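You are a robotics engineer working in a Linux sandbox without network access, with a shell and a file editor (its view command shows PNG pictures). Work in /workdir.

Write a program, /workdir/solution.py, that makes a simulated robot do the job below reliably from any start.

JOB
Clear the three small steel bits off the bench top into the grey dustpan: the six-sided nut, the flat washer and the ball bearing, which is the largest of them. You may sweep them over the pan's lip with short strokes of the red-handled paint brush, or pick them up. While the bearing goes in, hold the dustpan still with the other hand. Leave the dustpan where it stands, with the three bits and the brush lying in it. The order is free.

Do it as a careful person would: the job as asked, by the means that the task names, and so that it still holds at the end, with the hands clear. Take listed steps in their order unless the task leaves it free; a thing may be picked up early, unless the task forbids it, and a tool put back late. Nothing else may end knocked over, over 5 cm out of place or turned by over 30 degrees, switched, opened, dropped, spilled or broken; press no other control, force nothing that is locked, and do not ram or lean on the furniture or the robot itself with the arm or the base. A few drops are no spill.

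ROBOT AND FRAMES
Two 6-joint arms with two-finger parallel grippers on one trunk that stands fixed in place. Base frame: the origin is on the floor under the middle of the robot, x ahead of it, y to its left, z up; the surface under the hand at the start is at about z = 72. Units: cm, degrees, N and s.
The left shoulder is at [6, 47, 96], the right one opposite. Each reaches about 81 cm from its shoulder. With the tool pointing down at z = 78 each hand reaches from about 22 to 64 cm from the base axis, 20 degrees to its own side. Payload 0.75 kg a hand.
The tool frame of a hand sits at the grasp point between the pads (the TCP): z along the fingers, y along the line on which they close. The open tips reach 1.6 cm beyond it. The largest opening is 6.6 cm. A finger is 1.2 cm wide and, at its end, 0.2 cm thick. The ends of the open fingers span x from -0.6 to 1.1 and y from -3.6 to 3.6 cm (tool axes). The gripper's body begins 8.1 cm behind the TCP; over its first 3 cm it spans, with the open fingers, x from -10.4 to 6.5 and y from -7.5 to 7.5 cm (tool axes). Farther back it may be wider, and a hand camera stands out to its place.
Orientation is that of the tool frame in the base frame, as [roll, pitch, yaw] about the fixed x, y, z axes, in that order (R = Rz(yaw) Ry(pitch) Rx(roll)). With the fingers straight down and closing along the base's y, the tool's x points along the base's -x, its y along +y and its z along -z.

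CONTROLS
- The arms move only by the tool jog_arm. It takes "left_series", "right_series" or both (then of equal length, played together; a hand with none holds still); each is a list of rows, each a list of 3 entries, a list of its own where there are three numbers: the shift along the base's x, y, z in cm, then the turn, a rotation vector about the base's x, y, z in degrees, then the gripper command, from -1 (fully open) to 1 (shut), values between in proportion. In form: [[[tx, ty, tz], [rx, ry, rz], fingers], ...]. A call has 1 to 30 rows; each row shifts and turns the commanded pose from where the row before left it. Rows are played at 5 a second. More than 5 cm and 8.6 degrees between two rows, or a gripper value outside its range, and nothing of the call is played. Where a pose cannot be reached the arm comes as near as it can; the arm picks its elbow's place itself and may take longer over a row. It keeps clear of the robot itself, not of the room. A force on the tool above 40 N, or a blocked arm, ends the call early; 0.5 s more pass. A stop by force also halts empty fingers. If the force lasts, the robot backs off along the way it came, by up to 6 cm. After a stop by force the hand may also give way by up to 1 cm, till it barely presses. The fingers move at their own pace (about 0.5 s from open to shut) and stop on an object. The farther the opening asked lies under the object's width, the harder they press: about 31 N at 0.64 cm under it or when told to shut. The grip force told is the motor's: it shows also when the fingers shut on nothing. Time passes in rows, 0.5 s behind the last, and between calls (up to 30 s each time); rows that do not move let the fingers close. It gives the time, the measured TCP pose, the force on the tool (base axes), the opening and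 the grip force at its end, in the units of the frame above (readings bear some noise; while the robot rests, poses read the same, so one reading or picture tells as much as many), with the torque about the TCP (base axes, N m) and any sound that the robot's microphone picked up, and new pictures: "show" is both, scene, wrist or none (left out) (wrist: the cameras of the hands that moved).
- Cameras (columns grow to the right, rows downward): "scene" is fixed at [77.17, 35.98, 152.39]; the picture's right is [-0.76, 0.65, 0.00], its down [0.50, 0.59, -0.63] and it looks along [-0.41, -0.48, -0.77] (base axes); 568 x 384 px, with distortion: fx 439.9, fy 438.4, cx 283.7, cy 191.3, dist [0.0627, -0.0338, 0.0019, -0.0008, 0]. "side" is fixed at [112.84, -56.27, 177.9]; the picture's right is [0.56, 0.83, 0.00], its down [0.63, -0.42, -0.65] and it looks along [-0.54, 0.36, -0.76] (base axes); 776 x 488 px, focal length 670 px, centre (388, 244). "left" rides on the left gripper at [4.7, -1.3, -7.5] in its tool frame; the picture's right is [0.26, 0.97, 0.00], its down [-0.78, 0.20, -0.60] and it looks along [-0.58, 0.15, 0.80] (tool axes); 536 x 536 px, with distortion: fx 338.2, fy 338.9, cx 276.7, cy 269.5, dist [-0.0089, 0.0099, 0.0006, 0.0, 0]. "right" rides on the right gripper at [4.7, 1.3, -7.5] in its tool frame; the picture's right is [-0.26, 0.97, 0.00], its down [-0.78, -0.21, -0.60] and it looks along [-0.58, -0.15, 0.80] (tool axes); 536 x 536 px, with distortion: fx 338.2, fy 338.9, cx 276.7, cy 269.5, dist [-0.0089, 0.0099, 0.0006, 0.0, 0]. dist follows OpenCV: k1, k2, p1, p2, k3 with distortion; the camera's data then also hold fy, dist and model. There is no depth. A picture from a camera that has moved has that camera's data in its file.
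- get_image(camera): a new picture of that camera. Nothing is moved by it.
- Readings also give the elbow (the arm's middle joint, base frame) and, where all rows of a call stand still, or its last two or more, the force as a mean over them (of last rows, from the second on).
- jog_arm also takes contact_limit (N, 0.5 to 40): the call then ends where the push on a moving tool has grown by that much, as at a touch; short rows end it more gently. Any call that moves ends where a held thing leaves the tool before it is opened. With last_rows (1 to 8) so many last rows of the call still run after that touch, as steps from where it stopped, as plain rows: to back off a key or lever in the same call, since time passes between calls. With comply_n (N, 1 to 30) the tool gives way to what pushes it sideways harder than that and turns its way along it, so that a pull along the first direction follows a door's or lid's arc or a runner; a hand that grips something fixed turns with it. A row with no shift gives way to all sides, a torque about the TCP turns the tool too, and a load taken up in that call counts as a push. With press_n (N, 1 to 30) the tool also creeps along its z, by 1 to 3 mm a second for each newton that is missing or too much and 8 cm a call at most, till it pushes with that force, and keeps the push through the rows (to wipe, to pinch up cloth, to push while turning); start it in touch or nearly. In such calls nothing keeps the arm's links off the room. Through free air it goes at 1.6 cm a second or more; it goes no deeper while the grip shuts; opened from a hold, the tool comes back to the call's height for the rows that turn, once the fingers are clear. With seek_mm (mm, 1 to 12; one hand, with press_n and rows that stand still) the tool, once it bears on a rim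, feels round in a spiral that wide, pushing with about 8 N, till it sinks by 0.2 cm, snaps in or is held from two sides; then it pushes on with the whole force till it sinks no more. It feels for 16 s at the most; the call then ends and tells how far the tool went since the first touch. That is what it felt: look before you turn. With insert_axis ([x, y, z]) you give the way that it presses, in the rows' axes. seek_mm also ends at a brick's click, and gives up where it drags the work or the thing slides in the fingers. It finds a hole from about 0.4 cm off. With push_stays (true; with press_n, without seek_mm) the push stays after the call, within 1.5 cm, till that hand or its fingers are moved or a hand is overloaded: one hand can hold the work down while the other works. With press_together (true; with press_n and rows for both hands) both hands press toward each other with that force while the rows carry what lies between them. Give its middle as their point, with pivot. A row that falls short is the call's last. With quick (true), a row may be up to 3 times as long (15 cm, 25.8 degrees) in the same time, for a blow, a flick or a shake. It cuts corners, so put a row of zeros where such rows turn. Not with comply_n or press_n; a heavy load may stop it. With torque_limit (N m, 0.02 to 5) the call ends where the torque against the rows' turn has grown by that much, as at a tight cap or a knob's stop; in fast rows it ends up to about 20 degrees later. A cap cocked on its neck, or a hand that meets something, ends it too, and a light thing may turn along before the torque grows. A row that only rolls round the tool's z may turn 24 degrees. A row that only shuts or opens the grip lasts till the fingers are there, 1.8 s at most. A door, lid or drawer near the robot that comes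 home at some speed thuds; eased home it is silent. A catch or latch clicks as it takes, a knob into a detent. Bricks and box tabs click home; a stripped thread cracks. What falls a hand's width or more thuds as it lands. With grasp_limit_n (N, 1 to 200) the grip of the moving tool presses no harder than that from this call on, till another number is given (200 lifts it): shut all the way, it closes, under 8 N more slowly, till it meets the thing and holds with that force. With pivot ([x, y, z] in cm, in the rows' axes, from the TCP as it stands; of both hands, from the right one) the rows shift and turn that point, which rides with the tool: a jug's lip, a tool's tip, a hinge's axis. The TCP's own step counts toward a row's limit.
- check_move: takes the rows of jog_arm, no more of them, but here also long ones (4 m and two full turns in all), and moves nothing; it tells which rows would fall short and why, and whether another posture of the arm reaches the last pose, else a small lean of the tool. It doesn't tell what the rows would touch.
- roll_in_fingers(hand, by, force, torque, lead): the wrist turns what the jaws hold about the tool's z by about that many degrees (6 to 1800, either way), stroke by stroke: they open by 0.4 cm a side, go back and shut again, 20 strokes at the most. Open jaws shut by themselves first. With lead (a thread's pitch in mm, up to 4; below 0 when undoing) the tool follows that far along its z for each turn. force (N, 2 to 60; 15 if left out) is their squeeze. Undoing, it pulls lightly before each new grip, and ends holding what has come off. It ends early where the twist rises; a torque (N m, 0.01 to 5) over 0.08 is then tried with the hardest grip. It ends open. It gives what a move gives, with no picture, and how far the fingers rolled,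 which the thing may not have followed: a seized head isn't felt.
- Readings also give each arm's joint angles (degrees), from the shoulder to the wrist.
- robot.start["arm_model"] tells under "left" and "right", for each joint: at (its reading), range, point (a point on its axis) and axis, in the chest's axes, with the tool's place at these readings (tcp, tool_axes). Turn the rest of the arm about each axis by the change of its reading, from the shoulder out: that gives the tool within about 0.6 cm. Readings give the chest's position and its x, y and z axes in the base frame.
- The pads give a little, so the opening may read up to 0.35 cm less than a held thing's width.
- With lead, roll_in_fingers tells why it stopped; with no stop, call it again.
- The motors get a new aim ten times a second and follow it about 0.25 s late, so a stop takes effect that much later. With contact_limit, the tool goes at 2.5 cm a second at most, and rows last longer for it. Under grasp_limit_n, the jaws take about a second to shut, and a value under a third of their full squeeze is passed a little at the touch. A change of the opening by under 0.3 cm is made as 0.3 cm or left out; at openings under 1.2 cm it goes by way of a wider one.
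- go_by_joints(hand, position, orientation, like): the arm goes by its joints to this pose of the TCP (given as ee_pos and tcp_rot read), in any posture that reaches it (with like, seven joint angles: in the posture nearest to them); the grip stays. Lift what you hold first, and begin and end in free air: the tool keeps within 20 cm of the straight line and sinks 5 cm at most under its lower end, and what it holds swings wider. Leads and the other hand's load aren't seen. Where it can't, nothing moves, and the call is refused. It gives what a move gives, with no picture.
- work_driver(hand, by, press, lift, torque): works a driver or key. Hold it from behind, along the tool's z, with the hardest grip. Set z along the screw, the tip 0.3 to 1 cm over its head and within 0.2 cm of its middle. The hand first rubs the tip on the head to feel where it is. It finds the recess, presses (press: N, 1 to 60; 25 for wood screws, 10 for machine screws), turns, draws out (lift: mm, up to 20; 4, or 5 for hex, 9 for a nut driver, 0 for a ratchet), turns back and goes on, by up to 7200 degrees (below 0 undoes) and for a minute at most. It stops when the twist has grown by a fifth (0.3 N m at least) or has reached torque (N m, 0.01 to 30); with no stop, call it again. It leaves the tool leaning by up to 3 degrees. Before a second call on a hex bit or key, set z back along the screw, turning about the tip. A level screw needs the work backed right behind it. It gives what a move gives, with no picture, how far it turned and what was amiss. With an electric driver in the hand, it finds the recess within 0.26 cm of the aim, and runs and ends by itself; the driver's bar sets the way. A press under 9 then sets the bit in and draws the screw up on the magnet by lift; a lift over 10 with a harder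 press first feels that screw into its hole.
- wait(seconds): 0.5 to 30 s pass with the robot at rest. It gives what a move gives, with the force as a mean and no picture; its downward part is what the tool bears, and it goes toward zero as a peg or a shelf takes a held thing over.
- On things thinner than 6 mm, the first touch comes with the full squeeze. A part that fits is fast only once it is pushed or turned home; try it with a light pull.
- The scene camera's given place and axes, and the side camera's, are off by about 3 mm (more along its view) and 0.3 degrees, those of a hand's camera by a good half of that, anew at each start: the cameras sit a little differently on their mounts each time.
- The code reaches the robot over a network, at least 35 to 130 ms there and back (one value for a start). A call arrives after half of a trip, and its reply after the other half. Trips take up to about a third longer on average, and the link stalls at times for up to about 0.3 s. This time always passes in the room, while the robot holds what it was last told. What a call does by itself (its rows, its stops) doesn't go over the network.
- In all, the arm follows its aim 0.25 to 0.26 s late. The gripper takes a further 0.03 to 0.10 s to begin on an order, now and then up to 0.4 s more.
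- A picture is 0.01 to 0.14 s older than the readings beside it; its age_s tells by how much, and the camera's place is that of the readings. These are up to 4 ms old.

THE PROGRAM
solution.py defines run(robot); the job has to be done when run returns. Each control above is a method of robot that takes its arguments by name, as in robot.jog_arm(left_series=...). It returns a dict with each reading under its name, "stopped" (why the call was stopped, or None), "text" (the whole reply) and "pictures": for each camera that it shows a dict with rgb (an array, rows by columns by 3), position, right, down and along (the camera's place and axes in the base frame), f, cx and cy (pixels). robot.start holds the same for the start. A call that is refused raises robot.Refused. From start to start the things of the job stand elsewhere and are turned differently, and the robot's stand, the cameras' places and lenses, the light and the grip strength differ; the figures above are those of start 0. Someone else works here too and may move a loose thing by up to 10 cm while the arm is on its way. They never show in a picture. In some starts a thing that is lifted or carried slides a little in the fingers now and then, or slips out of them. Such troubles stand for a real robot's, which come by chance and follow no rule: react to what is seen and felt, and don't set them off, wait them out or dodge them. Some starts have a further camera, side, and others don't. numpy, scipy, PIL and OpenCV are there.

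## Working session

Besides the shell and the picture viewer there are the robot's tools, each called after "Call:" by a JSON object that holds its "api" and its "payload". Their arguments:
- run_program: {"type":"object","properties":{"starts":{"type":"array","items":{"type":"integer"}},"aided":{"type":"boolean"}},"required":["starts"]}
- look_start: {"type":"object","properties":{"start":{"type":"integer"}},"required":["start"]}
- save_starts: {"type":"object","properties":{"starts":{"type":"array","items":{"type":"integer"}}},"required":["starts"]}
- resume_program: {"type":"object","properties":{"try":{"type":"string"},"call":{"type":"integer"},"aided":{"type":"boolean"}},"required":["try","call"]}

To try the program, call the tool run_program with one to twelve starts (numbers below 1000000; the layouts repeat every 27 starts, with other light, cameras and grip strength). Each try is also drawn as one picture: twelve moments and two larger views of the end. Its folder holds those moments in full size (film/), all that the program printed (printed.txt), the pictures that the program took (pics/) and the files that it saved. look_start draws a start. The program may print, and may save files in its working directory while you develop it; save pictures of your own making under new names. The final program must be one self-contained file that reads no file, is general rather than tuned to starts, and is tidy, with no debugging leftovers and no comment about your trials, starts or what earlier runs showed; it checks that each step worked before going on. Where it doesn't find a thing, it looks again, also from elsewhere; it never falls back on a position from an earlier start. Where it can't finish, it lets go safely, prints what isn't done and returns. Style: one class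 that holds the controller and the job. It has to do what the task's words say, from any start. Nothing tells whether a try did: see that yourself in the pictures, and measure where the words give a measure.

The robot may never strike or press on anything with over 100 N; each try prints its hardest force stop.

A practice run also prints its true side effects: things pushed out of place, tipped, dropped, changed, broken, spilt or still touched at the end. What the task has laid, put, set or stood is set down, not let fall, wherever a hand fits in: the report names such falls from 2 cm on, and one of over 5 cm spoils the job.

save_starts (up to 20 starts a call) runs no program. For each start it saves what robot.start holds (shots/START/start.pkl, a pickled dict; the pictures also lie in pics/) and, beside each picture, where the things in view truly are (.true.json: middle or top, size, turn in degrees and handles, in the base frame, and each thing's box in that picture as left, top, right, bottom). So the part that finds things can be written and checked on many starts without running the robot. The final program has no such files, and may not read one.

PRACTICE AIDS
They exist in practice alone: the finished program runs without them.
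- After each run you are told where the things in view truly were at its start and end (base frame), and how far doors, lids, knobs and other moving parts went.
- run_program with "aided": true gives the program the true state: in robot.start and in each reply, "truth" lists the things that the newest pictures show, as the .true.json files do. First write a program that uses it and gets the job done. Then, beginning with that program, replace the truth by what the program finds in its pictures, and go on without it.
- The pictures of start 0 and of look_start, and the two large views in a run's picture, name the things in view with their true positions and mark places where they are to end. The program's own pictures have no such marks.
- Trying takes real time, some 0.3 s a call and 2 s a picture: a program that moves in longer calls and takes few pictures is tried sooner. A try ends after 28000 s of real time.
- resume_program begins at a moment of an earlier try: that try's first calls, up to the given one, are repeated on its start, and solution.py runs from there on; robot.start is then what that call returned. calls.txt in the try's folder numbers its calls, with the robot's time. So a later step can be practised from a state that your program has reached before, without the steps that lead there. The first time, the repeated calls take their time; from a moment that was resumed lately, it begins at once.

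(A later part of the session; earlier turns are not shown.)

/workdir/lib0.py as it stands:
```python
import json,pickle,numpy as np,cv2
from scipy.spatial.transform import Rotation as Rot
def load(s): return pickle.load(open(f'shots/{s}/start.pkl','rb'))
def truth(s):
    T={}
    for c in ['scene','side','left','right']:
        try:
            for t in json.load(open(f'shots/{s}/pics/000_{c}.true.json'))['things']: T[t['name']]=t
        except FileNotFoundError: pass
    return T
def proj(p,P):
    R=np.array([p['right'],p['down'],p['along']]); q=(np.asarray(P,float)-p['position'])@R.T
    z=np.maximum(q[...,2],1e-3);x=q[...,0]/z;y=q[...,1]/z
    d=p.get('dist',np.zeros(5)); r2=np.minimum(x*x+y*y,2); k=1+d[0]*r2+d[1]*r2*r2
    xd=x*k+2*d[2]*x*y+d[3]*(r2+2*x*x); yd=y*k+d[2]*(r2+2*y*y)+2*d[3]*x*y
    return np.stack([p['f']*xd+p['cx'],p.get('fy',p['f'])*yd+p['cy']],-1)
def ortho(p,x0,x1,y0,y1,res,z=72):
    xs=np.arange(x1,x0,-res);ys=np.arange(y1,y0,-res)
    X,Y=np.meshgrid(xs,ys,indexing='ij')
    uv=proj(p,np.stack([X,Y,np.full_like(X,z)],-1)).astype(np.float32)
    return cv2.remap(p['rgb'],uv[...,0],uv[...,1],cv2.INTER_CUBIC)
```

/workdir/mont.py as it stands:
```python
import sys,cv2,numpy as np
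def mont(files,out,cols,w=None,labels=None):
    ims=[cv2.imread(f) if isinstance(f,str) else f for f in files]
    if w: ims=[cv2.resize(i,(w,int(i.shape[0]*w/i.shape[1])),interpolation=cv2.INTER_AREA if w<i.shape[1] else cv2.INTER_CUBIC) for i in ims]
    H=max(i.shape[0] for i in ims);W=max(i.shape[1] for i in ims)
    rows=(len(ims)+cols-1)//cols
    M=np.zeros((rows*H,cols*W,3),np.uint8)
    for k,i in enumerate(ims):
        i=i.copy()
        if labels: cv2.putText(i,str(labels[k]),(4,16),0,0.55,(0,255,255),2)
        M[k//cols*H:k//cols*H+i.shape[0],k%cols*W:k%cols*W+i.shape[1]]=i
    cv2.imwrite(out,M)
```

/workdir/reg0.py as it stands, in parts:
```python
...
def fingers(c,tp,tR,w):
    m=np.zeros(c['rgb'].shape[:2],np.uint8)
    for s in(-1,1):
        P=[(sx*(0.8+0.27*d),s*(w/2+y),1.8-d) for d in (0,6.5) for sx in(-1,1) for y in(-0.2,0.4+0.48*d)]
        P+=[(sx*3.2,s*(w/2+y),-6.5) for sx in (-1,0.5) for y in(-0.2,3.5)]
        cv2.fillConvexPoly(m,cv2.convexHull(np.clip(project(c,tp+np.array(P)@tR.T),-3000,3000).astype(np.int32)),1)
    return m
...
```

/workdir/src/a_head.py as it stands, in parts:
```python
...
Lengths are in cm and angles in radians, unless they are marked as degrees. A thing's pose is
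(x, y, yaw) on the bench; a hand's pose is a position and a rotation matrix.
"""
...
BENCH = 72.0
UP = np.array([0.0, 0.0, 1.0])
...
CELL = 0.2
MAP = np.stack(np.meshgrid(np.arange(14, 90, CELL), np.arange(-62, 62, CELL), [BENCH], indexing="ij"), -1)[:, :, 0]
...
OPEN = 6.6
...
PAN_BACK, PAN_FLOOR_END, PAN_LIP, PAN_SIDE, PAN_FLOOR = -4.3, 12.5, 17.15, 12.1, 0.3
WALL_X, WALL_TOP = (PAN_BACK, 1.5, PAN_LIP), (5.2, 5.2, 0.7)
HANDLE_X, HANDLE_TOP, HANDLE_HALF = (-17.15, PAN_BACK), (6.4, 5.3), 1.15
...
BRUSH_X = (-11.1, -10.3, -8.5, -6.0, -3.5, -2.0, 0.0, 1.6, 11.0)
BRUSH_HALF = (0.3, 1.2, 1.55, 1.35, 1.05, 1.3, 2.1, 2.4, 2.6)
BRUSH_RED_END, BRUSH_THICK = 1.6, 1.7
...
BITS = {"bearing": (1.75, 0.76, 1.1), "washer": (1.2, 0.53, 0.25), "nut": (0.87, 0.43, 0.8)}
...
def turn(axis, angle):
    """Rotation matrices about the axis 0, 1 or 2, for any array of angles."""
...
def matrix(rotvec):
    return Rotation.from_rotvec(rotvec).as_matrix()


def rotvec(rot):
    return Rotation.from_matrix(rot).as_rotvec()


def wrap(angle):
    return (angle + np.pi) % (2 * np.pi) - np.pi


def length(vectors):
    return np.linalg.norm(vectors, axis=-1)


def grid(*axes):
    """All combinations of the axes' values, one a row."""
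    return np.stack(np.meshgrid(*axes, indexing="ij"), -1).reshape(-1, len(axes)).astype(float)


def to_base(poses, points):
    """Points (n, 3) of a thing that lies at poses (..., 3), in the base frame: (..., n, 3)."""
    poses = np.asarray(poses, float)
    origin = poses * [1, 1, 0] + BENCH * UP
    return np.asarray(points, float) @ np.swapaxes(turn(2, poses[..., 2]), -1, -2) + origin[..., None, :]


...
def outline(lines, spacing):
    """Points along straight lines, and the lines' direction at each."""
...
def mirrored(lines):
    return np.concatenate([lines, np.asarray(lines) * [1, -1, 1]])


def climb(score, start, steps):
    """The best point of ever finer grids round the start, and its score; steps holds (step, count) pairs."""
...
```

View /workdir/v/a.png

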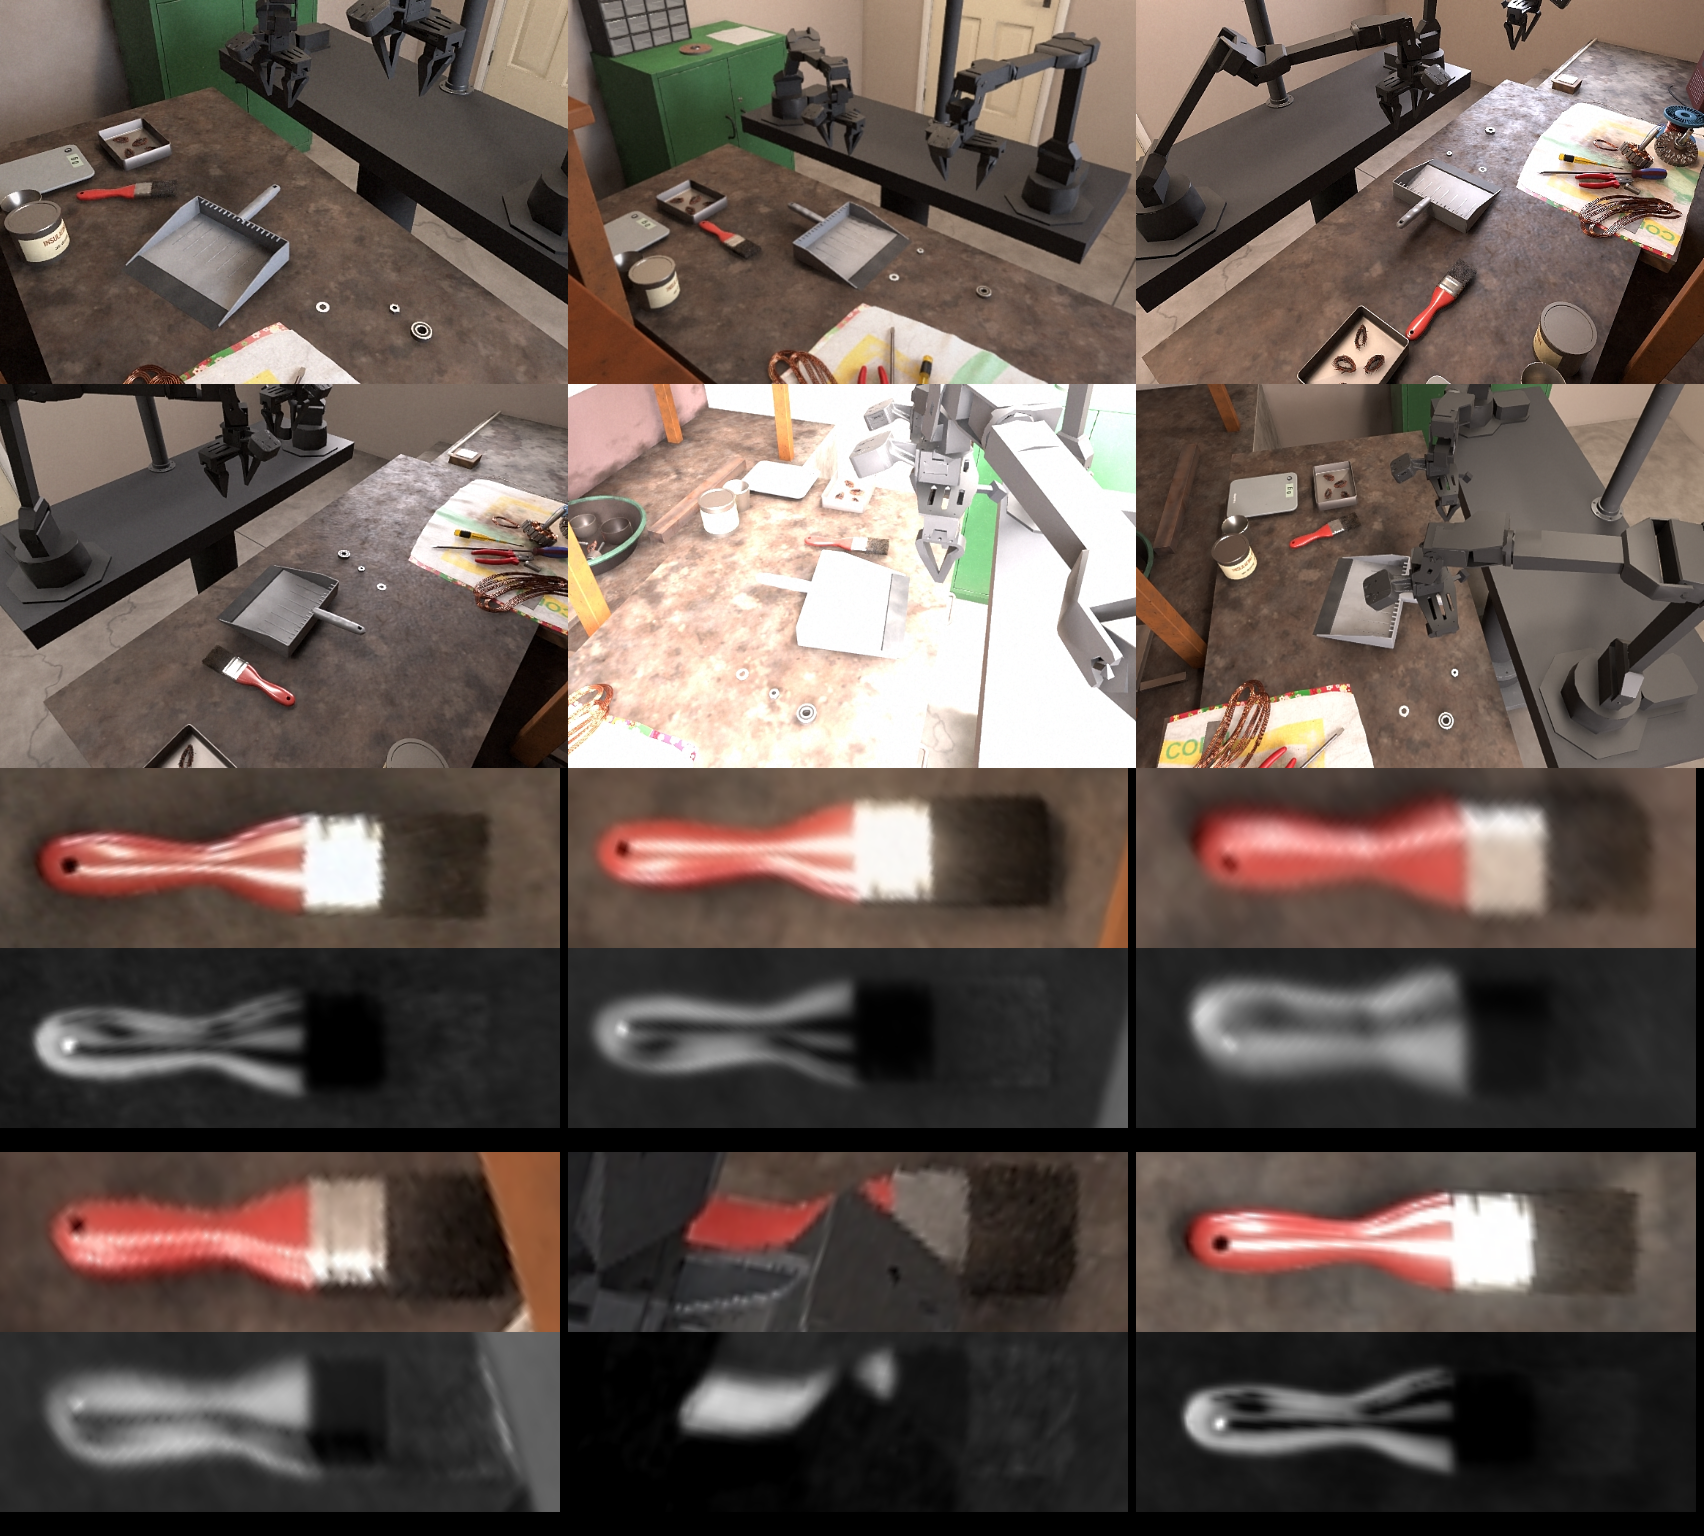

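```bash
cd /workdir; cat > src/b_vision.py <<'E'

# ---------------------------------------------------------------- pictures

def blur(image, sigma):
    return cv2.GaussianBlur(image, (0, 0), sigma)


def make_view(picture):
    """A picture with its camera; 'seen' marks the pixels that show the room and not the fingers."""
    rgb = np.asarray(picture["rgb"], np.float32)
    return SimpleNamespace(
        rgb=rgb, seen=np.ones(rgb.shape[:2], np.float32), fields={},
        pos=np.array(picture["position"], float),
        axes=matrix(rotvec([picture["right"], picture["down"], picture["along"]])),
        focal=np.array([picture["f"], picture.get("fy", picture["f"])]),
        centre=np.array([picture["cx"], picture["cy"]]), dist=picture.get("dist", np.zeros(5)))


def shifted(view, about, error):
    """The view with its camera shifted by error[:3] and turned by error[3:] about a point."""
    rot = matrix(error[3:])
    moved = dict(pos=about + error[:3] + rot @ (view.pos - about), axes=view.axes @ rot.T)
    return SimpleNamespace(**{**vars(view), **moved})


def project(view, points):
    local = (points - view.pos) @ view.axes.T
    depth = np.maximum(local[..., 2], 0.01)
    x, y = local[..., 0] / depth, local[..., 1] / depth
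    k1, k2, p1, p2 = view.dist[:4]
    r2 = np.minimum(x * x + y * y, 1.6)
    gain = 1 + k1 * r2 + k2 * r2 * r2
    u = x * gain + 2 * p1 * x * y + p2 * (r2 + 2 * x * x)
    v = y * gain + p1 * (r2 + 2 * y * y) + 2 * p2 * x * y
    return np.clip(np.stack([u, v], -1) * view.focal + view.centre, -9000, 9000).astype(np.float32)


def sample(image, pixels):
    """The image's values at pixels (k, n, 2); zero outside the picture."""
    return cv2.remap(image, pixels, None, cv2.INTER_LINEAR)


def pixels_for(view, place, size):
    """How many pixels a size measures at a place on the bench."""
    return size * view.focal[0] / length(view.pos - [place[0], place[1], BENCH])


def top_view(view, places):
    """The picture redrawn on a square-celled grid of places, and which of them it shows."""
    pixels = project(view, places)
    seen = sample(view.seen, pixels)
    middle = np.median(places[seen > 0.5], 0) if seen.max() > 0.5 else view.pos
    fine = pixels_for(view, middle, length(places[1, 0] - places[0, 0]))
    smooth = blur(view.rgb, np.clip(0.45 * fine, 0.3, 6))
    top = cv2.remap(smooth, pixels, None, cv2.INTER_CUBIC, borderMode=cv2.BORDER_REPLICATE)
    return np.maximum(top, 0), (seen > 0.99).astype(np.float32)


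def edge_tensor(image, sigma, softness):
    """Edges of brightness and of colour: their strength (below 1) along twice their angle, as two channels."""
    smooth = blur(np.log(image + 8), sigma)
    gx, gy = (cv2.Sobel(smooth, -1, i, 1 - i) * sigma / 8 for i in (1, 0))
    gx, gy = (g + 1.5 * (g - g.mean(2, keepdims=True)) for g in (gx, gy))
    tensor = np.stack([(gx * gx - gy * gy).sum(2), (2 * gx * gy).sum(2)], -1)
    size = np.sqrt(length(tensor))[..., None]
    return tensor / ((size + softness) * size + 1e-9)


def field(view, kind, sigma):
    """The picture's edges, or how red it is (-1 to 1), smoothed over about sigma pixels."""
    sigma = float(2 ** (np.round(2 * np.log2(np.clip(sigma, 0.7, 16))) / 2))
    if (kind, sigma) not in view.fields:
        if kind == "red":
            red, green, blue = np.moveaxis(np.log(blur(view.rgb, 0.6) + 8), 2, 0)
            value = blur(np.clip((red - green - np.abs(green - blue) - 0.27) / 0.13, -1, 1), sigma)
        elif sigma > 2:
            value = blur(field(view, kind, 2), np.sqrt(sigma ** 2 - 4)) * np.sqrt(sigma / 2)
        else:
            value = edge_tensor(view.rgb, sigma, 0.08)
        view.fields[kind, sigma] = value.astype(np.float32)
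    return view.fields[kind, sigma]


def edge_match(view, points, ways, sigma):
    """How well an edge runs along its way at each point (k, n, 3), and whether the point is seen."""
    pixels = project(view, points)
    dx, dy = np.moveaxis(project(view, points + 0.05 * ways) - pixels, -1, 0)
    found = sample(field(view, "edge", sigma), pixels)
    match = (found[..., 0] * (dy * dy - dx * dx) - found[..., 1] * 2 * dx * dy) / (dx * dx + dy * dy + 1e-9)
    return match, sample(view.seen, pixels)


def seen_mean(parts, least):
    """The mean of (values, seen) pairs over their seen points, of which a share of 'least' is expected."""
    total = sum((values * seen).sum(-1) for values, seen in parts)
    count = sum(seen.sum(-1) for _, seen in parts)
    return total / np.maximum(count, least * parts[0][1].shape[-1])


def edge_score(views, shape, poses, tolerance, least):
    """How well the outline of a thing at each of the poses lies on edges of the views."""
    points, ways = to_base(poses, shape[0]), shape[1] @ np.swapaxes(turn(2, poses[:, 2]), 1, 2)
    place = poses.mean(0)
    return seen_mean([edge_match(v, points, ways, pixels_for(v, place, tolerance)) for v in views], least)


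def peaks(poses, values, count, apart):
    """The best poses that differ from each other in place or in turn, with their values."""
    values, found = values.copy(), []
    while len(found) < count and values.max(initial=0) > 0:
        best = poses[values.argmax()]
        found.append((best, values.max()))
        values[(length(poses[:, :2] - best[:2]) < apart) & (np.abs(wrap(poses[:, 2] - best[2])) < 0.7)] = 0
    return found


# ---------------------------------------------------------------- where a hand and its camera truly are

FINGER_EDGES = outline(mirrored([
    [(0.84, OPEN / 2 + 0.14, 1.59), (1.37, OPEN / 2 + 1.23, -0.91)],
    [(0.84, OPEN / 2, 1.59), (-0.11, OPEN / 2, 1.59)],
    [(-0.11, OPEN / 2, 1.59), (-0.67, OPEN / 2, -1.41)]]), 0.08)


def mount_offset(view, pos, rot):
    """How far the camera sits from its given place, in tool axes, by the outline of the open fingers."""
    points, ways = FINGER_EDGES

    def score(offsets, step):
        shown = pos + (points - offsets[:, None]) @ rot.T
        return edge_match(view, shown, ways @ rot.T, 2.8 if step > 0.1 else 1)[0].mean(1)

    return climb(score, np.zeros(3), [((0.12,) * 3, 7), ((0.05,) * 3, 3), ((0.02,) * 3, 2)])


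def hide_fingers(view, pos, rot, width):
    for side in (-1, 1):
        corners = [(0.36 + x * (0.55 + 0.22 * back), side * (width / 2 + y), 1.68 - back)
                   for back in (0, 7) for x in (-1, 1) for y in (-0.07, 0.25 + 0.48 * back)]
        corners += [(x, side * (width / 2 + y), -6.6) for x in (-3.2, 2.0) for y in (-0.2, 3.5)]
        pixels = project(view, pos + np.array(corners) @ rot.T)
        cv2.fillConvexPoly(view.seen, cv2.convexHull(pixels.astype(np.int32)), 0)


def bench_texture(view):
    """The blotches of the bench top on the map, and the cells where the view shows them well."""
    top, seen = top_view(view, MAP)
    grey = np.log(top.mean(2) + 6)
    bold = (np.abs(blur(grey, 1) - blur(grey, 4)) > 0.17) | (top.min(2) > 245) | (seen == 0)
    good = cv2.erode((~bold).astype(np.float32), np.ones((7, 7)))
    good *= length(MAP - view.pos) < 2.6 * (view.pos[2] - BENCH)

    def mean(image, sigma):
        return blur(image * good, sigma) / (blur(good, sigma) + 1e-3)

    texture = (mean(grey, 1) - mean(grey, 6)) * good
    return np.clip(texture / (np.sqrt(mean(texture ** 2, 12)) + 0.012), -2.5, 2.5), good


def match_patches(own, known, half, search, thin):
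    """Patches of one bench texture that show in another: their places in both, and their likeness."""
    (texture, good), (other, other_good) = ([a[::thin, ::thin] for a in pair] for pair in (own, known))
    size, rim = (2 * half + 1,) * 2, half + search
    usable = (cv2.blur(good, size) * cv2.blur(other_good, size) > 0.7)[half:-half, half:-half]
    stride = max(3, int(np.sqrt(usable.sum() / 250)))
    other = np.pad(other, search)
    found = []
    for i, j in np.argwhere(usable[::stride, ::stride]) * stride:
        window = other[i:i + 2 * rim + 1, j:j + 2 * rim + 1]
        like = cv2.matchTemplate(window, texture[i:i + size[0], j:j + size[0]], cv2.TM_CCORR_NORMED)
        _, best, _, (b, a) = cv2.minMaxLoc(like)
        if best > 0.35 and 0 < min(a, b) and max(a, b) < 2 * search:
            lines = like[a - 1:a + 2, b], like[a, b - 1:b + 2]
            fine = [0.5 * (p - r) / min(p + r - 2 * q, -1e-6) for p, q, r in lines]
            place = MAP[(i + half) * thin, (j + half) * thin, :2]
            found.append([*place, *(place + CELL * thin * (np.add([a, b], fine) - search)), best])
    found = np.reshape(found, (-1, 5))
    return found[:, :2], found[:, 2:4], found[:, 4]


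def register(view, about, known, error):
    """The error of the view's camera that lays its bench texture on the known one; None if that is unsure."""
    for half, search, thin in ((9, 18, 2), (14, 6, 1), (12, 3, 1)):
        guess = shifted(view, about, error)
        own, there, weight = match_patches(bench_texture(guess), known, half, search, thin)
        if len(own) < 20:
            return None
        rays = (np.c_[own, np.full(len(own), BENCH)] - guess.pos) @ guess.axes.T

        def misses(x):
            camera = shifted(view, about, x)
            ways = rays @ camera.axes
            return camera.pos[:2] + ways[:, :2] * (BENCH - camera.pos[2]) / ways[:, 2:] - there

        def residuals(x):
            return np.r_[(misses(x) * weight[:, None]).ravel() / 0.08, x[:3] / 0.8, x[3:] / 0.07]

        if thin > 1:
            agree = cv2.estimateAffine2D(own, there, ransacReprojThreshold=0.7)[1]
            weight = weight * agree.ravel()
            error = least_squares(residuals, error).x
        error = least_squares(residuals, error, loss="cauchy").x
    fits = length(misses(error)) < 0.3
    spread = np.linalg.eigvalsh(np.cov(own[fits].T))[0] ** 0.5 if fits.sum() > 30 else 0
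    sure = fits.mean() > 0.45 and spread > 2.0 and length(error[:3]) < 4 and length(error[3:]) < 0.2
    return error if sure else None


# ---------------------------------------------------------------- the dustpan

PAN_EDGES = outline(mirrored([
    [(PAN_FLOOR_END, 0, PAN_FLOOR), (PAN_FLOOR_END, PAN_SIDE, PAN_FLOOR)],
    [(PAN_LIP, 0, 0.05), (PAN_LIP, PAN_SIDE, 0.05)],
    [(PAN_BACK - 0.1, 1.5, WALL_TOP[0]), (PAN_BACK - 0.1, PAN_SIDE, WALL_TOP[0])],
    [(PAN_BACK, PAN_SIDE + 0.1, WALL_TOP[0]), (WALL_X[1], PAN_SIDE + 0.1, WALL_TOP[1])],
    [(WALL_X[1], PAN_SIDE + 0.1, WALL_TOP[1]), (PAN_LIP, PAN_SIDE + 0.1, WALL_TOP[2])],
    [(-15.5, HANDLE_HALF, 5.5), (-5.5, HANDLE_HALF, 4.5)]]), 0.7)


def fit_pan(views, pose):
    """The dustpan's pose next to a rough one, and how well its edges match (0 to 1)."""
    def score(poses, step):
        return edge_score(views, PAN_EDGES, poses, 0.7 * step, 0.35)

    return climb(score, pose, [((0.5, 0.5, 0.035), 3), ((0.2, 0.2, 0.014), 2), ((0.08, 0.08, 0.005), 3)])


def find_pan(views):
    """The dustpan's pose anywhere on the bench, and how well its edges match (0 to 1)."""
    levels, thin, half = np.array([0.3, 2.0, 3.6, 5.1]), 3, 37
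    maps = []
    for level in levels:
        tops = [top_view(view, MAP + level * UP) for view in views]
        edges = sum(edge_tensor(top, 1, 0.08) * seen[..., None] for top, seen in tops)
        edges /= np.maximum(sum(seen for _, seen in tops), 1)[..., None]
        maps.append(np.pad(blur(edges, 2.5)[::thin, ::thin], ((half, half), (half, half), (0, 0))))
    places = MAP[::thin, ::thin]
    rows, columns = places.shape[:2]
    poses, values = [], []
    for yaw in np.radians(np.arange(-180, 180, 5)):
        total = np.zeros((rows, columns), np.float32)
        for point, way in zip(*(part[::2] @ turn(2, yaw).T for part in PAN_EDGES)):
            i, j = np.round(point[:2] / (CELL * thin)).astype(int) + half
            edges = maps[np.abs(levels - point[2]).argmin()][i:i + rows, j:j + columns]
            total += edges[..., 0] * (way[0] ** 2 - way[1] ** 2) - edges[..., 1] * 2 * way[0] * way[1]
        poses.append([*places.reshape(-1, 3)[total.argmax(), :2], yaw])
        values.append(total.max())
    fits = [fit_pan(views, pose) for pose, _ in peaks(np.array(poses), np.array(values), 4, 4)]
    return max(fits, key=lambda fit: fit[1], default=(None, 0))


# ---------------------------------------------------------------- the brush

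def brush_band(inset):
    """Points round the brush's red handle, at half its height, moved in by the inset."""
    x = np.linspace(-10.3, BRUSH_RED_END - 0.6, 14)
    y = np.interp(x, BRUSH_X, BRUSH_HALF) - inset
    ends = [(BRUSH_X[0] + inset, 0)] * 2 + [(BRUSH_RED_END - 1.5 * inset, y) for y in (-1.4, -0.5, 0.5, 1.4)]
    flat = np.vstack([np.c_[x, y], np.c_[x, -y], ends])
    return np.c_[flat, np.full(len(flat), BRUSH_THICK / 2)]


def brush_score(views, place, tolerance):
    """How well the views show red just inside the handle's outline and none outside; place sets points down."""
    inside, outside = brush_band(1.5 * tolerance), brush_band(-2.5 * tolerance)
    points, parts = place(np.vstack([inside, outside])), []
    for view in views:
        pixels = project(view, points)
        sigma = tolerance * view.focal[0] / length(points.mean((0, 1)) - view.pos)
        red = sample(field(view, "red", sigma), pixels)
        parts.append((red * np.repeat([1, -1], len(inside)), sample(view.seen, pixels)))
    return seen_mean(parts, 0.45)


def find_brush(views, level=0.0):
    """The pose of the brush, lying at a level above the bench, and how well its handle matches (0 to 1)."""
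    def score(poses, step=0.4):
        return brush_score(views, lambda points: to_base(poses, points + level * UP), max(step, 0.18))

    places = MAP[::4, ::4] + (level + BRUSH_THICK / 2) * UP
    red = np.max([sample(field(v, "red", 1) * v.seen, project(v, places)) for v in views], 0) > 0.3
    if not red.any():
        return None, 0
    poses = np.array([(x + reach * np.cos(yaw), y + reach * np.sin(yaw), yaw) for x, y, _ in places[red]
                      for yaw in np.radians(np.arange(-180, 180, 10)) for reach in (0, 8)])
    values = np.concatenate([score(part) for part in np.array_split(poses, len(poses) // 4000 + 1)])
    steps = [((0.4, 0.4, 0.06), 3), ((0.15, 0.15, 0.025), 3), ((0.05, 0.05, 0.008), 3)]
    fits = [climb(score, pose, steps) for pose, _ in peaks(poses, values, 4, 4)]
    return max(fits, key=lambda fit: fit[1], default=(None, 0))


# ---------------------------------------------------------------- the bits

def ring_scores(view, name, places):
    """How much each of a grid of places looks like the middle of the bit's underside, and where that shows."""
    outer, hole, height = BITS[name]
    cell = length(places[1, 0] - places[0, 0])
    top, seen = top_view(view, places + height * UP)
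    tensor = edge_tensor(top, 0.9, 0.04) * seen[..., None]
    half = int((outer + 1) / cell)
    row, column = np.mgrid[-half:half + 1, -half:half + 1] * cell
    radius, angle = np.hypot(row, column), 2 * np.arctan2(row, column)

    def ring(size):
        weight = np.exp(-0.5 * ((radius - size) / max(0.6 * cell, 0.04)) ** 2)
        weight /= weight.sum()
        parts = [cv2.filter2D(tensor[..., i], -1, weight * wave(angle)) for i, wave in enumerate((np.cos, np.sin))]
        return np.maximum(sum(parts), 0) / np.maximum(cv2.filter2D(seen, -1, weight), 0.7)

    beyond = np.maximum(ring(outer + 0.5), ring(outer + 0.8))
    return (ring(outer) ** 2 * ring(hole)) ** (1 / 3) - np.maximum(beyond - 0.15, 0), seen

E
cat > t_vis.py <<'E'
import sys,time
exec(open('src/a_head.py').read()+open('src/b_vision.py').read())
from lib0 import load,truth
np.set_printoptions(precision=1,suppress=True,linewidth=200)
def tp(t): return np.array([*t['centre'][:2],np.radians(t['yaw'])])
def d(a,b): 
    if a is None: return None
    e=a-b;e[2]=np.degrees(wrap(e[2]));return e
def views(st):
    v=make_view(st['pictures']['scene']);known=bench_texture(v);V={'scene':v};o=''
    for h in('side','left','right'):
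        v=make_view(st['pictures'][h]);pos=np.array([45,0,72.])
        if h!='side':
            pos=np.array(st[h+'_ee_pos']);rot=Rotation.from_euler('xyz',st[h+'_tcp_rot'],degrees=True).as_matrix()
            m,sc=mount_offset(v,pos,rot);v.pos=v.pos+rot@m;hide_fingers(v,pos,rot,6.6);o+=f'm{sc:.2f}'
        e=register(v,pos,known,np.zeros(6))
        if e is not None: V[h]=shifted(v,pos,e)
        o+=' FAIL ' if e is None else f'({length(e[:3]):.1f},{np.degrees(length(e[3:])):.1f}) '
    return V,o
if __name__=='__main__':
  for s in range(int(sys.argv[1]),int(sys.argv[2])):
    st=load(s);T=truth(s);t0=time.time();V,o=views(st);t1=time.time()
    for W in (list(V.values()),[V['scene']]):
        p,sp=find_pan(W);b,sb=find_brush(W)
        o+=f"| pan {d(p,tp(T['dustpan']))} {sp:.2f} br {d(b,tp(T['paint brush']))} {sb:.2f} "
    print(s,o,f'{t1-t0:.1f} {time.time()-t1:.1f}')
E
python3 t_vis.py 0 40
```

```text
Traceback (most recent call last):
  File "/workdir/t_vis.py", line 22, in <module>
    st=load(s);T=truth(s);t0=time.time();V,o=views(st);t1=time.time()
                                             ~~~~~^^^^
  File "/workdir/t_vis.py", line 16, in views
    e=register(v,pos,known,np.zeros(6))
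  File "<string>", line 307, in register
cv2.error: OpenCV(4.12.0) /io/opencv/modules/calib3d/src/ptsetreg.cpp:1022: error: (-215:Assertion failed) count >= 0 && to.checkVector(2) == count in function 'estimateAffine2D'
```

```bash
cd /workdir; sed -i 's/return found\[:, :2\], found\[:, 2:4\], found\[:, 4\]/return found[:, :2].copy(), found[:, 2:4].copy(), found[:, 4]/' src/b_vision.py; (OMP_NUM_THREADS=1 python3 t_vis.py 0 20 > o1.txt &  OMP_NUM_THREADS=1 python3 t_vis.py 20 40 > o2.txt; wait); cat o1.txt o2.txt | sed 's/  */ /g'
```

```text
0 (0.5,0.2) m0.76(0.5,1.8) m0.70(0.5,1.8) | pan [ 0.5 0. -0. ] 0.62 br [ 0.8 0.1 -0.4] 0.63 | pan [ 0.5 0.2 -0.2] 0.67 br [ 0.5 0.1 -3.9] 0.52 1.5 3.4
1 (0.5,0.0) m0.67(0.2,4.1) m0.67(1.2,6.7) | pan [-0.1 0.6 0.5] 0.55 br [24.3 69.1 53.5] 0.50 | pan [-0.3 0.3 0.2] 0.57 br [24.3 69.1 53.5] 0.55 1.4 3.7
2 (0.7,0.3) m0.70(0.8,3.8) m0.69(0.4,5.5) | pan [ 0.6 -0.2 0.2] 0.65 br [ 1.1 -0. 0.1] 0.66 | pan [ 0.7 -0.3 0.1] 0.67 br [ 1.1 -0.1 -0.5] 0.81 1.4 3.5
3 (0.7,0.3) m0.68(0.7,2.1) m0.74(0.9,3.0) | pan [-0.9 0.2 -0.3] 0.65 br [-1.6 0.3 -0.1] 0.57 | pan [-0.9 0. -0.5] 0.66 br [ 5.4 71.3 -134. ] 0.59 1.4 3.7
4 (0.8,0.3) m0.69(0.7,3.1) m0.71(1.3,2.2) | pan [-0.4 -0.8 -0.2] 0.61 br [-0.1 -0.9 -0.5] 0.54 | pan [-0.4 -0.6 -0.2] 0.63 br [ 20.5 61.7 143.3] 0.45 1.5 3.6
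5 (1.0,0.3) m0.76(1.3,4.6) m0.64(1.4,4.3) | pan [-0.7 -0.5 0.1] 0.59 br [-0.9 0.2 -0.5] 0.60 | pan [-0.8 -0.6 -0.7] 0.62 br [-0.9 0.3 -1. ] 0.61 1.4 3.6
6 (1.8,0.6) m0.69(1.0,5.4) m0.70(1.2,1.1) | pan [-0.3 -0.7 -0.3] 0.59 br [ 18.8 70.1 129.1] 0.51 | pan [-0.3 -0.4 -0.5] 0.66 br [ 9.4 52.8 -172.4] 0.50 1.4 3.4
7 (0.7,0.5) m0.70(1.4,4.3) m0.71(0.8,2.9) | pan [-0.4 0. 0.8] 0.54 br [31.9 78.1 62.1] 0.52 | pan [-0.4 -0. 0.4] 0.69 br [-0.9 0.3 3. ] 0.54 1.3 3.4
8 (1.1,0.8) m0.66(1.0,4.8) m0.72(1.1,3.4) | pan [-0.7 0.3 -0.3] 0.54 br [-0.3 0.3 -0.4] 0.60 | pan [-0.7 0.5 0.3] 0.61 br [ 24.9 41.8 -58.1] 0.48 1.4 3.4
9 (0.7,0.3) m0.67(0.1,2.8) m0.70(0.3,2.7) | pan [-0.2 -0.1 0. ] 0.60 br [-1. 0. 0.9] 0.61 | pan [-0. 0.3 0.3] 0.62 br [-0.8 0.3 -1.4] 0.45 1.4 3.4
10 (0.9,0.4) m0.69(0.7,3.3) m0.70(1.1,7.9) | pan [-0.1 0.1 -0.2] 0.52 br [ 0.5 0.3 -0.5] 0.58 | pan [ 0.1 -0.1 -0.5] 0.66 br [ 0.4 0.2 -0. ] 0.75 1.3 3.3
11 (1.0,0.5) m0.72(0.8,1.6) m0.77(1.1,4.2) | pan [-0.2 -0.7 0.2] 0.56 br [ 0.5 -0.9 0.4] 0.57 | pan [-0. -0.5 -0.1] 0.62 br [ 0.2 -0.1 1.4] 0.41 1.4 3.4
12 (1.4,0.5) m0.70(0.7,4.8) m0.76(1.8,5.2) | pan [-0.1 -0.9 0.2] 0.54 br [-0.9 -1. 0. ] 0.63 | pan [ 0.2 -0.6 0.3] 0.61 br [-1.1 -1.1 2.4] 0.58 1.4 3.6
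13 (1.2,0.3) m0.68(0.8,3.3) m0.67(0.8,4.5) | pan [-0.1 0.1 0.2] 0.62 br [ 0.6 -0.5 1.4] 0.52 | pan [-0. 0.1 0.3] 0.69 br [ 0.1 -1. -0.5] 0.44 1.3 3.3
14 (1.3,0.3) m0.70(1.5,5.2) m0.69(0.6,2.7) | pan [ 0.7 -0.2 -0.2] 0.60 br [ 0.1 -0.2 -0.5] 0.67 | pan [ 0.8 -0.3 -0.3] 0.71 br [-0.1 -0.3 -1. ] 0.85 1.3 3.3
15 (1.0,0.5) m0.65(0.6,2.3) m0.69(1.0,2.9) | pan [-0.7 0. 0.5] 0.56 br [-1.3 0.2 0.5] 0.64 | pan [-0.7 0. 0.5] 0.70 br [-1.2 0.2 0.5] 0.74 1.3 3.4
16 (0.7,0.5) m0.70(0.8,3.8) m0.69(0.4,4.1) | pan [0.2 0.5 0.5] 0.58 br [-0.4 0.6 -0.6] 0.62 | pan [0.3 0.3 0.7] 0.68 br [-0.5 0.5 -0.6] 0.78 1.4 3.4
17 (0.3,0.2) m0.68(0.3,4.2) m0.63(0.8,3.6) | pan [-0.2 -0.2 -0.2] 0.62 br [-0.7 -0. -0.1] 0.63 | pan [-0.1 -0.2 -0.2] 0.72 br [-0.8 -0.1 -0. ] 0.65 1.3 3.3
18 (0.4,0.3) m0.64(1.0,5.1) m0.67(0.3,1.9) | pan [-0.2 0. -0.3] 0.53 br [-0.8 -0. -0.9] 0.62 | pan [ 0.3 -0.1 -0. ] 0.62 br [-0.9 -0. -0.4] 0.84 1.3 3.3
19 (0.8,0.4) m0.71(1.2,4.6) m0.66(0.5,1.2) | pan [ 0.6 -0.3 0.3] 0.63 br [ 43.1 82.2 -45.2] 0.66 | pan [ 0.7 -0.2 0.3] 0.67 br [ 0.3 0.2 -0.5] 0.48 1.3 3.2
20 (1.1,0.6) m0.73(0.6,2.0) m0.66(1.0,2.8) | pan [0.4 0.4 0. ] 0.63 br [0.6 0.6 0.4] 0.73 | pan [0.5 0.4 0. ] 0.68 br [0.6 0.6 0.4] 0.74 1.5 3.3
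21 (0.6,0.2) m0.70(1.1,2.7) m0.67(0.4,2.3) | pan [-0.5 0.5 0.1] 0.57 br [0.1 0.5 0.9] 0.55 | pan [-0.3 0.6 -0.1] 0.57 br [0. 1.2 1.5] 0.38 1.4 3.5
22 (0.6,0.1) m0.66(1.0,3.5) m0.69(0.5,3.2) | pan [-0.2 0.2 0.2] 0.53 br [-1. 0.1 0. ] 0.64 | pan [ 0.2 0.2 -0.2] 0.63 br [-1. 0.1 0. ] 0.86 1.4 3.6
23 (1.2,0.5) m0.81(1.4,2.5) m0.71(0.3,3.3) | pan [ 0.4 -0.5 -1.4] 0.53 br [ 0.1 -1.1 -0. ] 0.60 | pan [ 1.1 -0.3 0. ] 0.65 br [-0.1 -1.7 -1.4] 0.52 1.4 3.8
24 (0.1,0.3) m0.69(0.4,1.1) m0.65(0.5,1.9) | pan [-0.3 0.1 -0. ] 0.51 br [-0.9 0. 0. ] 0.70 | pan [-0.1 -0.3 1.5] 0.57 br [-1. 0. 0.5] 0.81 1.4 3.6
25 (2.7,0.9) m0.71(1.7,1.9) m0.68(2.3,1.5) | pan [-0.7 -1.4 -0.7] 0.53 br [24.4 71.1 23. ] 0.58 | pan [-0.8 -1.3 -0.5] 0.64 br [-0. -1.6 3.8] 0.41 1.4 3.7
26 (0.8,0.4) m0.72(1.2,3.7) m0.68(0.9,3.2) | pan [-0. -0.8 -0.5] 0.54 br [10.5 62.2 12. ] 0.55 | pan [-0.1 -0.9 -0.5] 0.66 br [ 0.5 -0.8 -0.4] 0.71 1.4 3.5
27 (1.2,0.1) m0.74(0.6,1.9) m0.63(0.4,1.5) | pan [-0.4 -0.3 -0. ] 0.49 br [ 27.8 79. -152.9] 0.45 | pan [-0.2 -0.5 0.9] 0.61 br [-0.2 -0.1 -0.9] 0.71 1.4 3.6
28 (2.1,0.5) m0.72(1.4,4.1) m0.71(0.9,6.5) | pan [ 0.3 -1.1 0.3] 0.63 br [21.2 73. 36.9] 0.53 | pan [ 0.3 -1. 0.8] 0.71 br [ 0.8 -0.8 4.7] 0.38 1.3 3.5
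29 (0.8,0.5) m0.73(1.0,3.8) m0.60(0.8,5.7) | pan [-0.1 -0.3 1. ] 0.61 br [24.4 72. 25. ] 0.60 | pan [-0.1 -0.2 0.7] 0.70 br [0.9 0. 2.5] 0.51 1.4 3.5
30 (0.5,0.4) m0.69(0.2,2.1) m0.70(0.3,2.6) | pan [-0. -0.2 0. ] 0.58 br [-0.5 -0.1 0.4] 0.56 | pan [-0.1 -0.1 0.3] 0.66 br [ 7.2 70. 151.1] 0.44 1.3 3.5
31 (1.0,0.6) m0.72(1.2,2.9) m0.69(0.9,2.1) | pan [ 0.3 0.8 -0.4] 0.61 br [19.2 77.6 45. ] 0.56 | pan [ 0.4 1. -0.4] 0.62 br [ 0.1 0.3 -1.5] 0.46 1.4 3.4
32 (0.3,0.6) m0.66(0.5,5.0) m0.67(0.3,4.7) | pan [0.2 0.1 1. ] 0.60 br [ 0.3 0.7 -1.4] 0.55 | pan [ 0.4 -0. -0.3] 0.62 br [ 0.3 0.7 -0.5] 0.76 1.3 3.4
33 (0.8,0.2) m0.69(0.6,5.1) m0.66(0.3,0.8) | pan [-0.1 0.4 0. ] 0.58 br [ 12.3 71.1 129.8] 0.55 | pan [-0.1 0.4 -0.3] 0.71 br [0.1 0.4 1.9] 0.54 1.3 3.4
34 (1.0,0.6) m0.65(0.4,3.8) m0.70(1.3,3.3) | pan [0.3 0.5 0.1] 0.59 br [-0.3 0.7 -2. ] 0.53 | pan [ 0.4 0.6 -0.2] 0.66 br [ 0.2 1.2 -1.6] 0.46 1.3 3.3
35 (1.6,0.4) m0.72(0.3,5.0) m0.67(0.8,2.9) | pan [-0.4 -0.5 0. ] 0.54 br [31.2 56.4 33.5] 0.51 | pan [-0.3 -0.3 -0.3] 0.65 br [-0.2 -0.2 2.5] 0.40 1.3 3.4
36 (1.1,0.5) m0.69(0.9,3.7) m0.70(0.7,2.1) | pan [-0.6 0.3 0.5] 0.61 br [-1. 0.2 0.5] 0.62 | pan [-0.5 0.2 0.5] 0.67 br [-1.2 0.2 0.5] 0.73 1.3 3.4
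37 (0.9,0.5) m0.69(0.5,3.5) m0.68(0.8,8.2) | pan [-0.5 0.3 -0.2] 0.53 br [-0. 0.3 -0.9] 0.47 | pan [-0.5 0.5 -0.8] 0.65 br [-0.4 1.3 1.4] 0.44 1.3 3.4
38 (1.1,0.3) m0.80(0.7,1.7) m0.75(0.4,3.6) | pan [ 0.5 -0.1 -0.1] 0.63 br [ 20.2 71.9 -131.7] 0.52 | pan [0.5 0.1 0.2] 0.66 br [0.6 0.7 1.9] 0.45 1.3 3.3
39 (0.7,0.1) m0.74(0.2,4.0) m0.69(0.7,5.0) | pan [-0.1 -0.1 0.7] 0.58 br [-0.8 0. 0.5] 0.61 | pan [-0.1 -0. 0.6] 0.70 br [ 18.1 68.1 -149.5] 0.65 1.3 3.3
```

```bash
cd /workdir; cat > t2.py <<'E'
from t_vis import *
from mont import *
ims=[]
for s in (1,6,19,25):
    st=load(s);T=truth(s);V,o=views(st);p,_=find_pan(list(V.values()))
    b=tp(T['paint brush']);b[:2]+=(p-tp(T['dustpan']))[:2]
    for c in('scene','side','right'):
        v=V[c]
        P=to_base(b,grid(np.arange(-14,14,0.05),np.arange(-4,4,.05),[0.85])).reshape(560,160,3)
        px=project(v,P); a=sample(v.rgb,px)[...,::-1]; f=(sample(field(v,'red',0.7),px)+1)*100*(0.5+0.5*sample(v.seen,px))
        f=np.repeat(f.T[...,None],3,2).astype(np.uint8).copy()
        for q in np.vstack([brush_band(0.27),brush_band(-0.45)]): cv2.circle(f,(int((q[0]+14)*20),int((q[1]+4)*20)),1,(0,255,0))
        ims.append(np.vstack([a.transpose(1,0,2).clip(0,255).astype(np.uint8),f]))
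mont(ims,'v/a.png',3)
E
python3 t2.py
```

```text
(no output)
```

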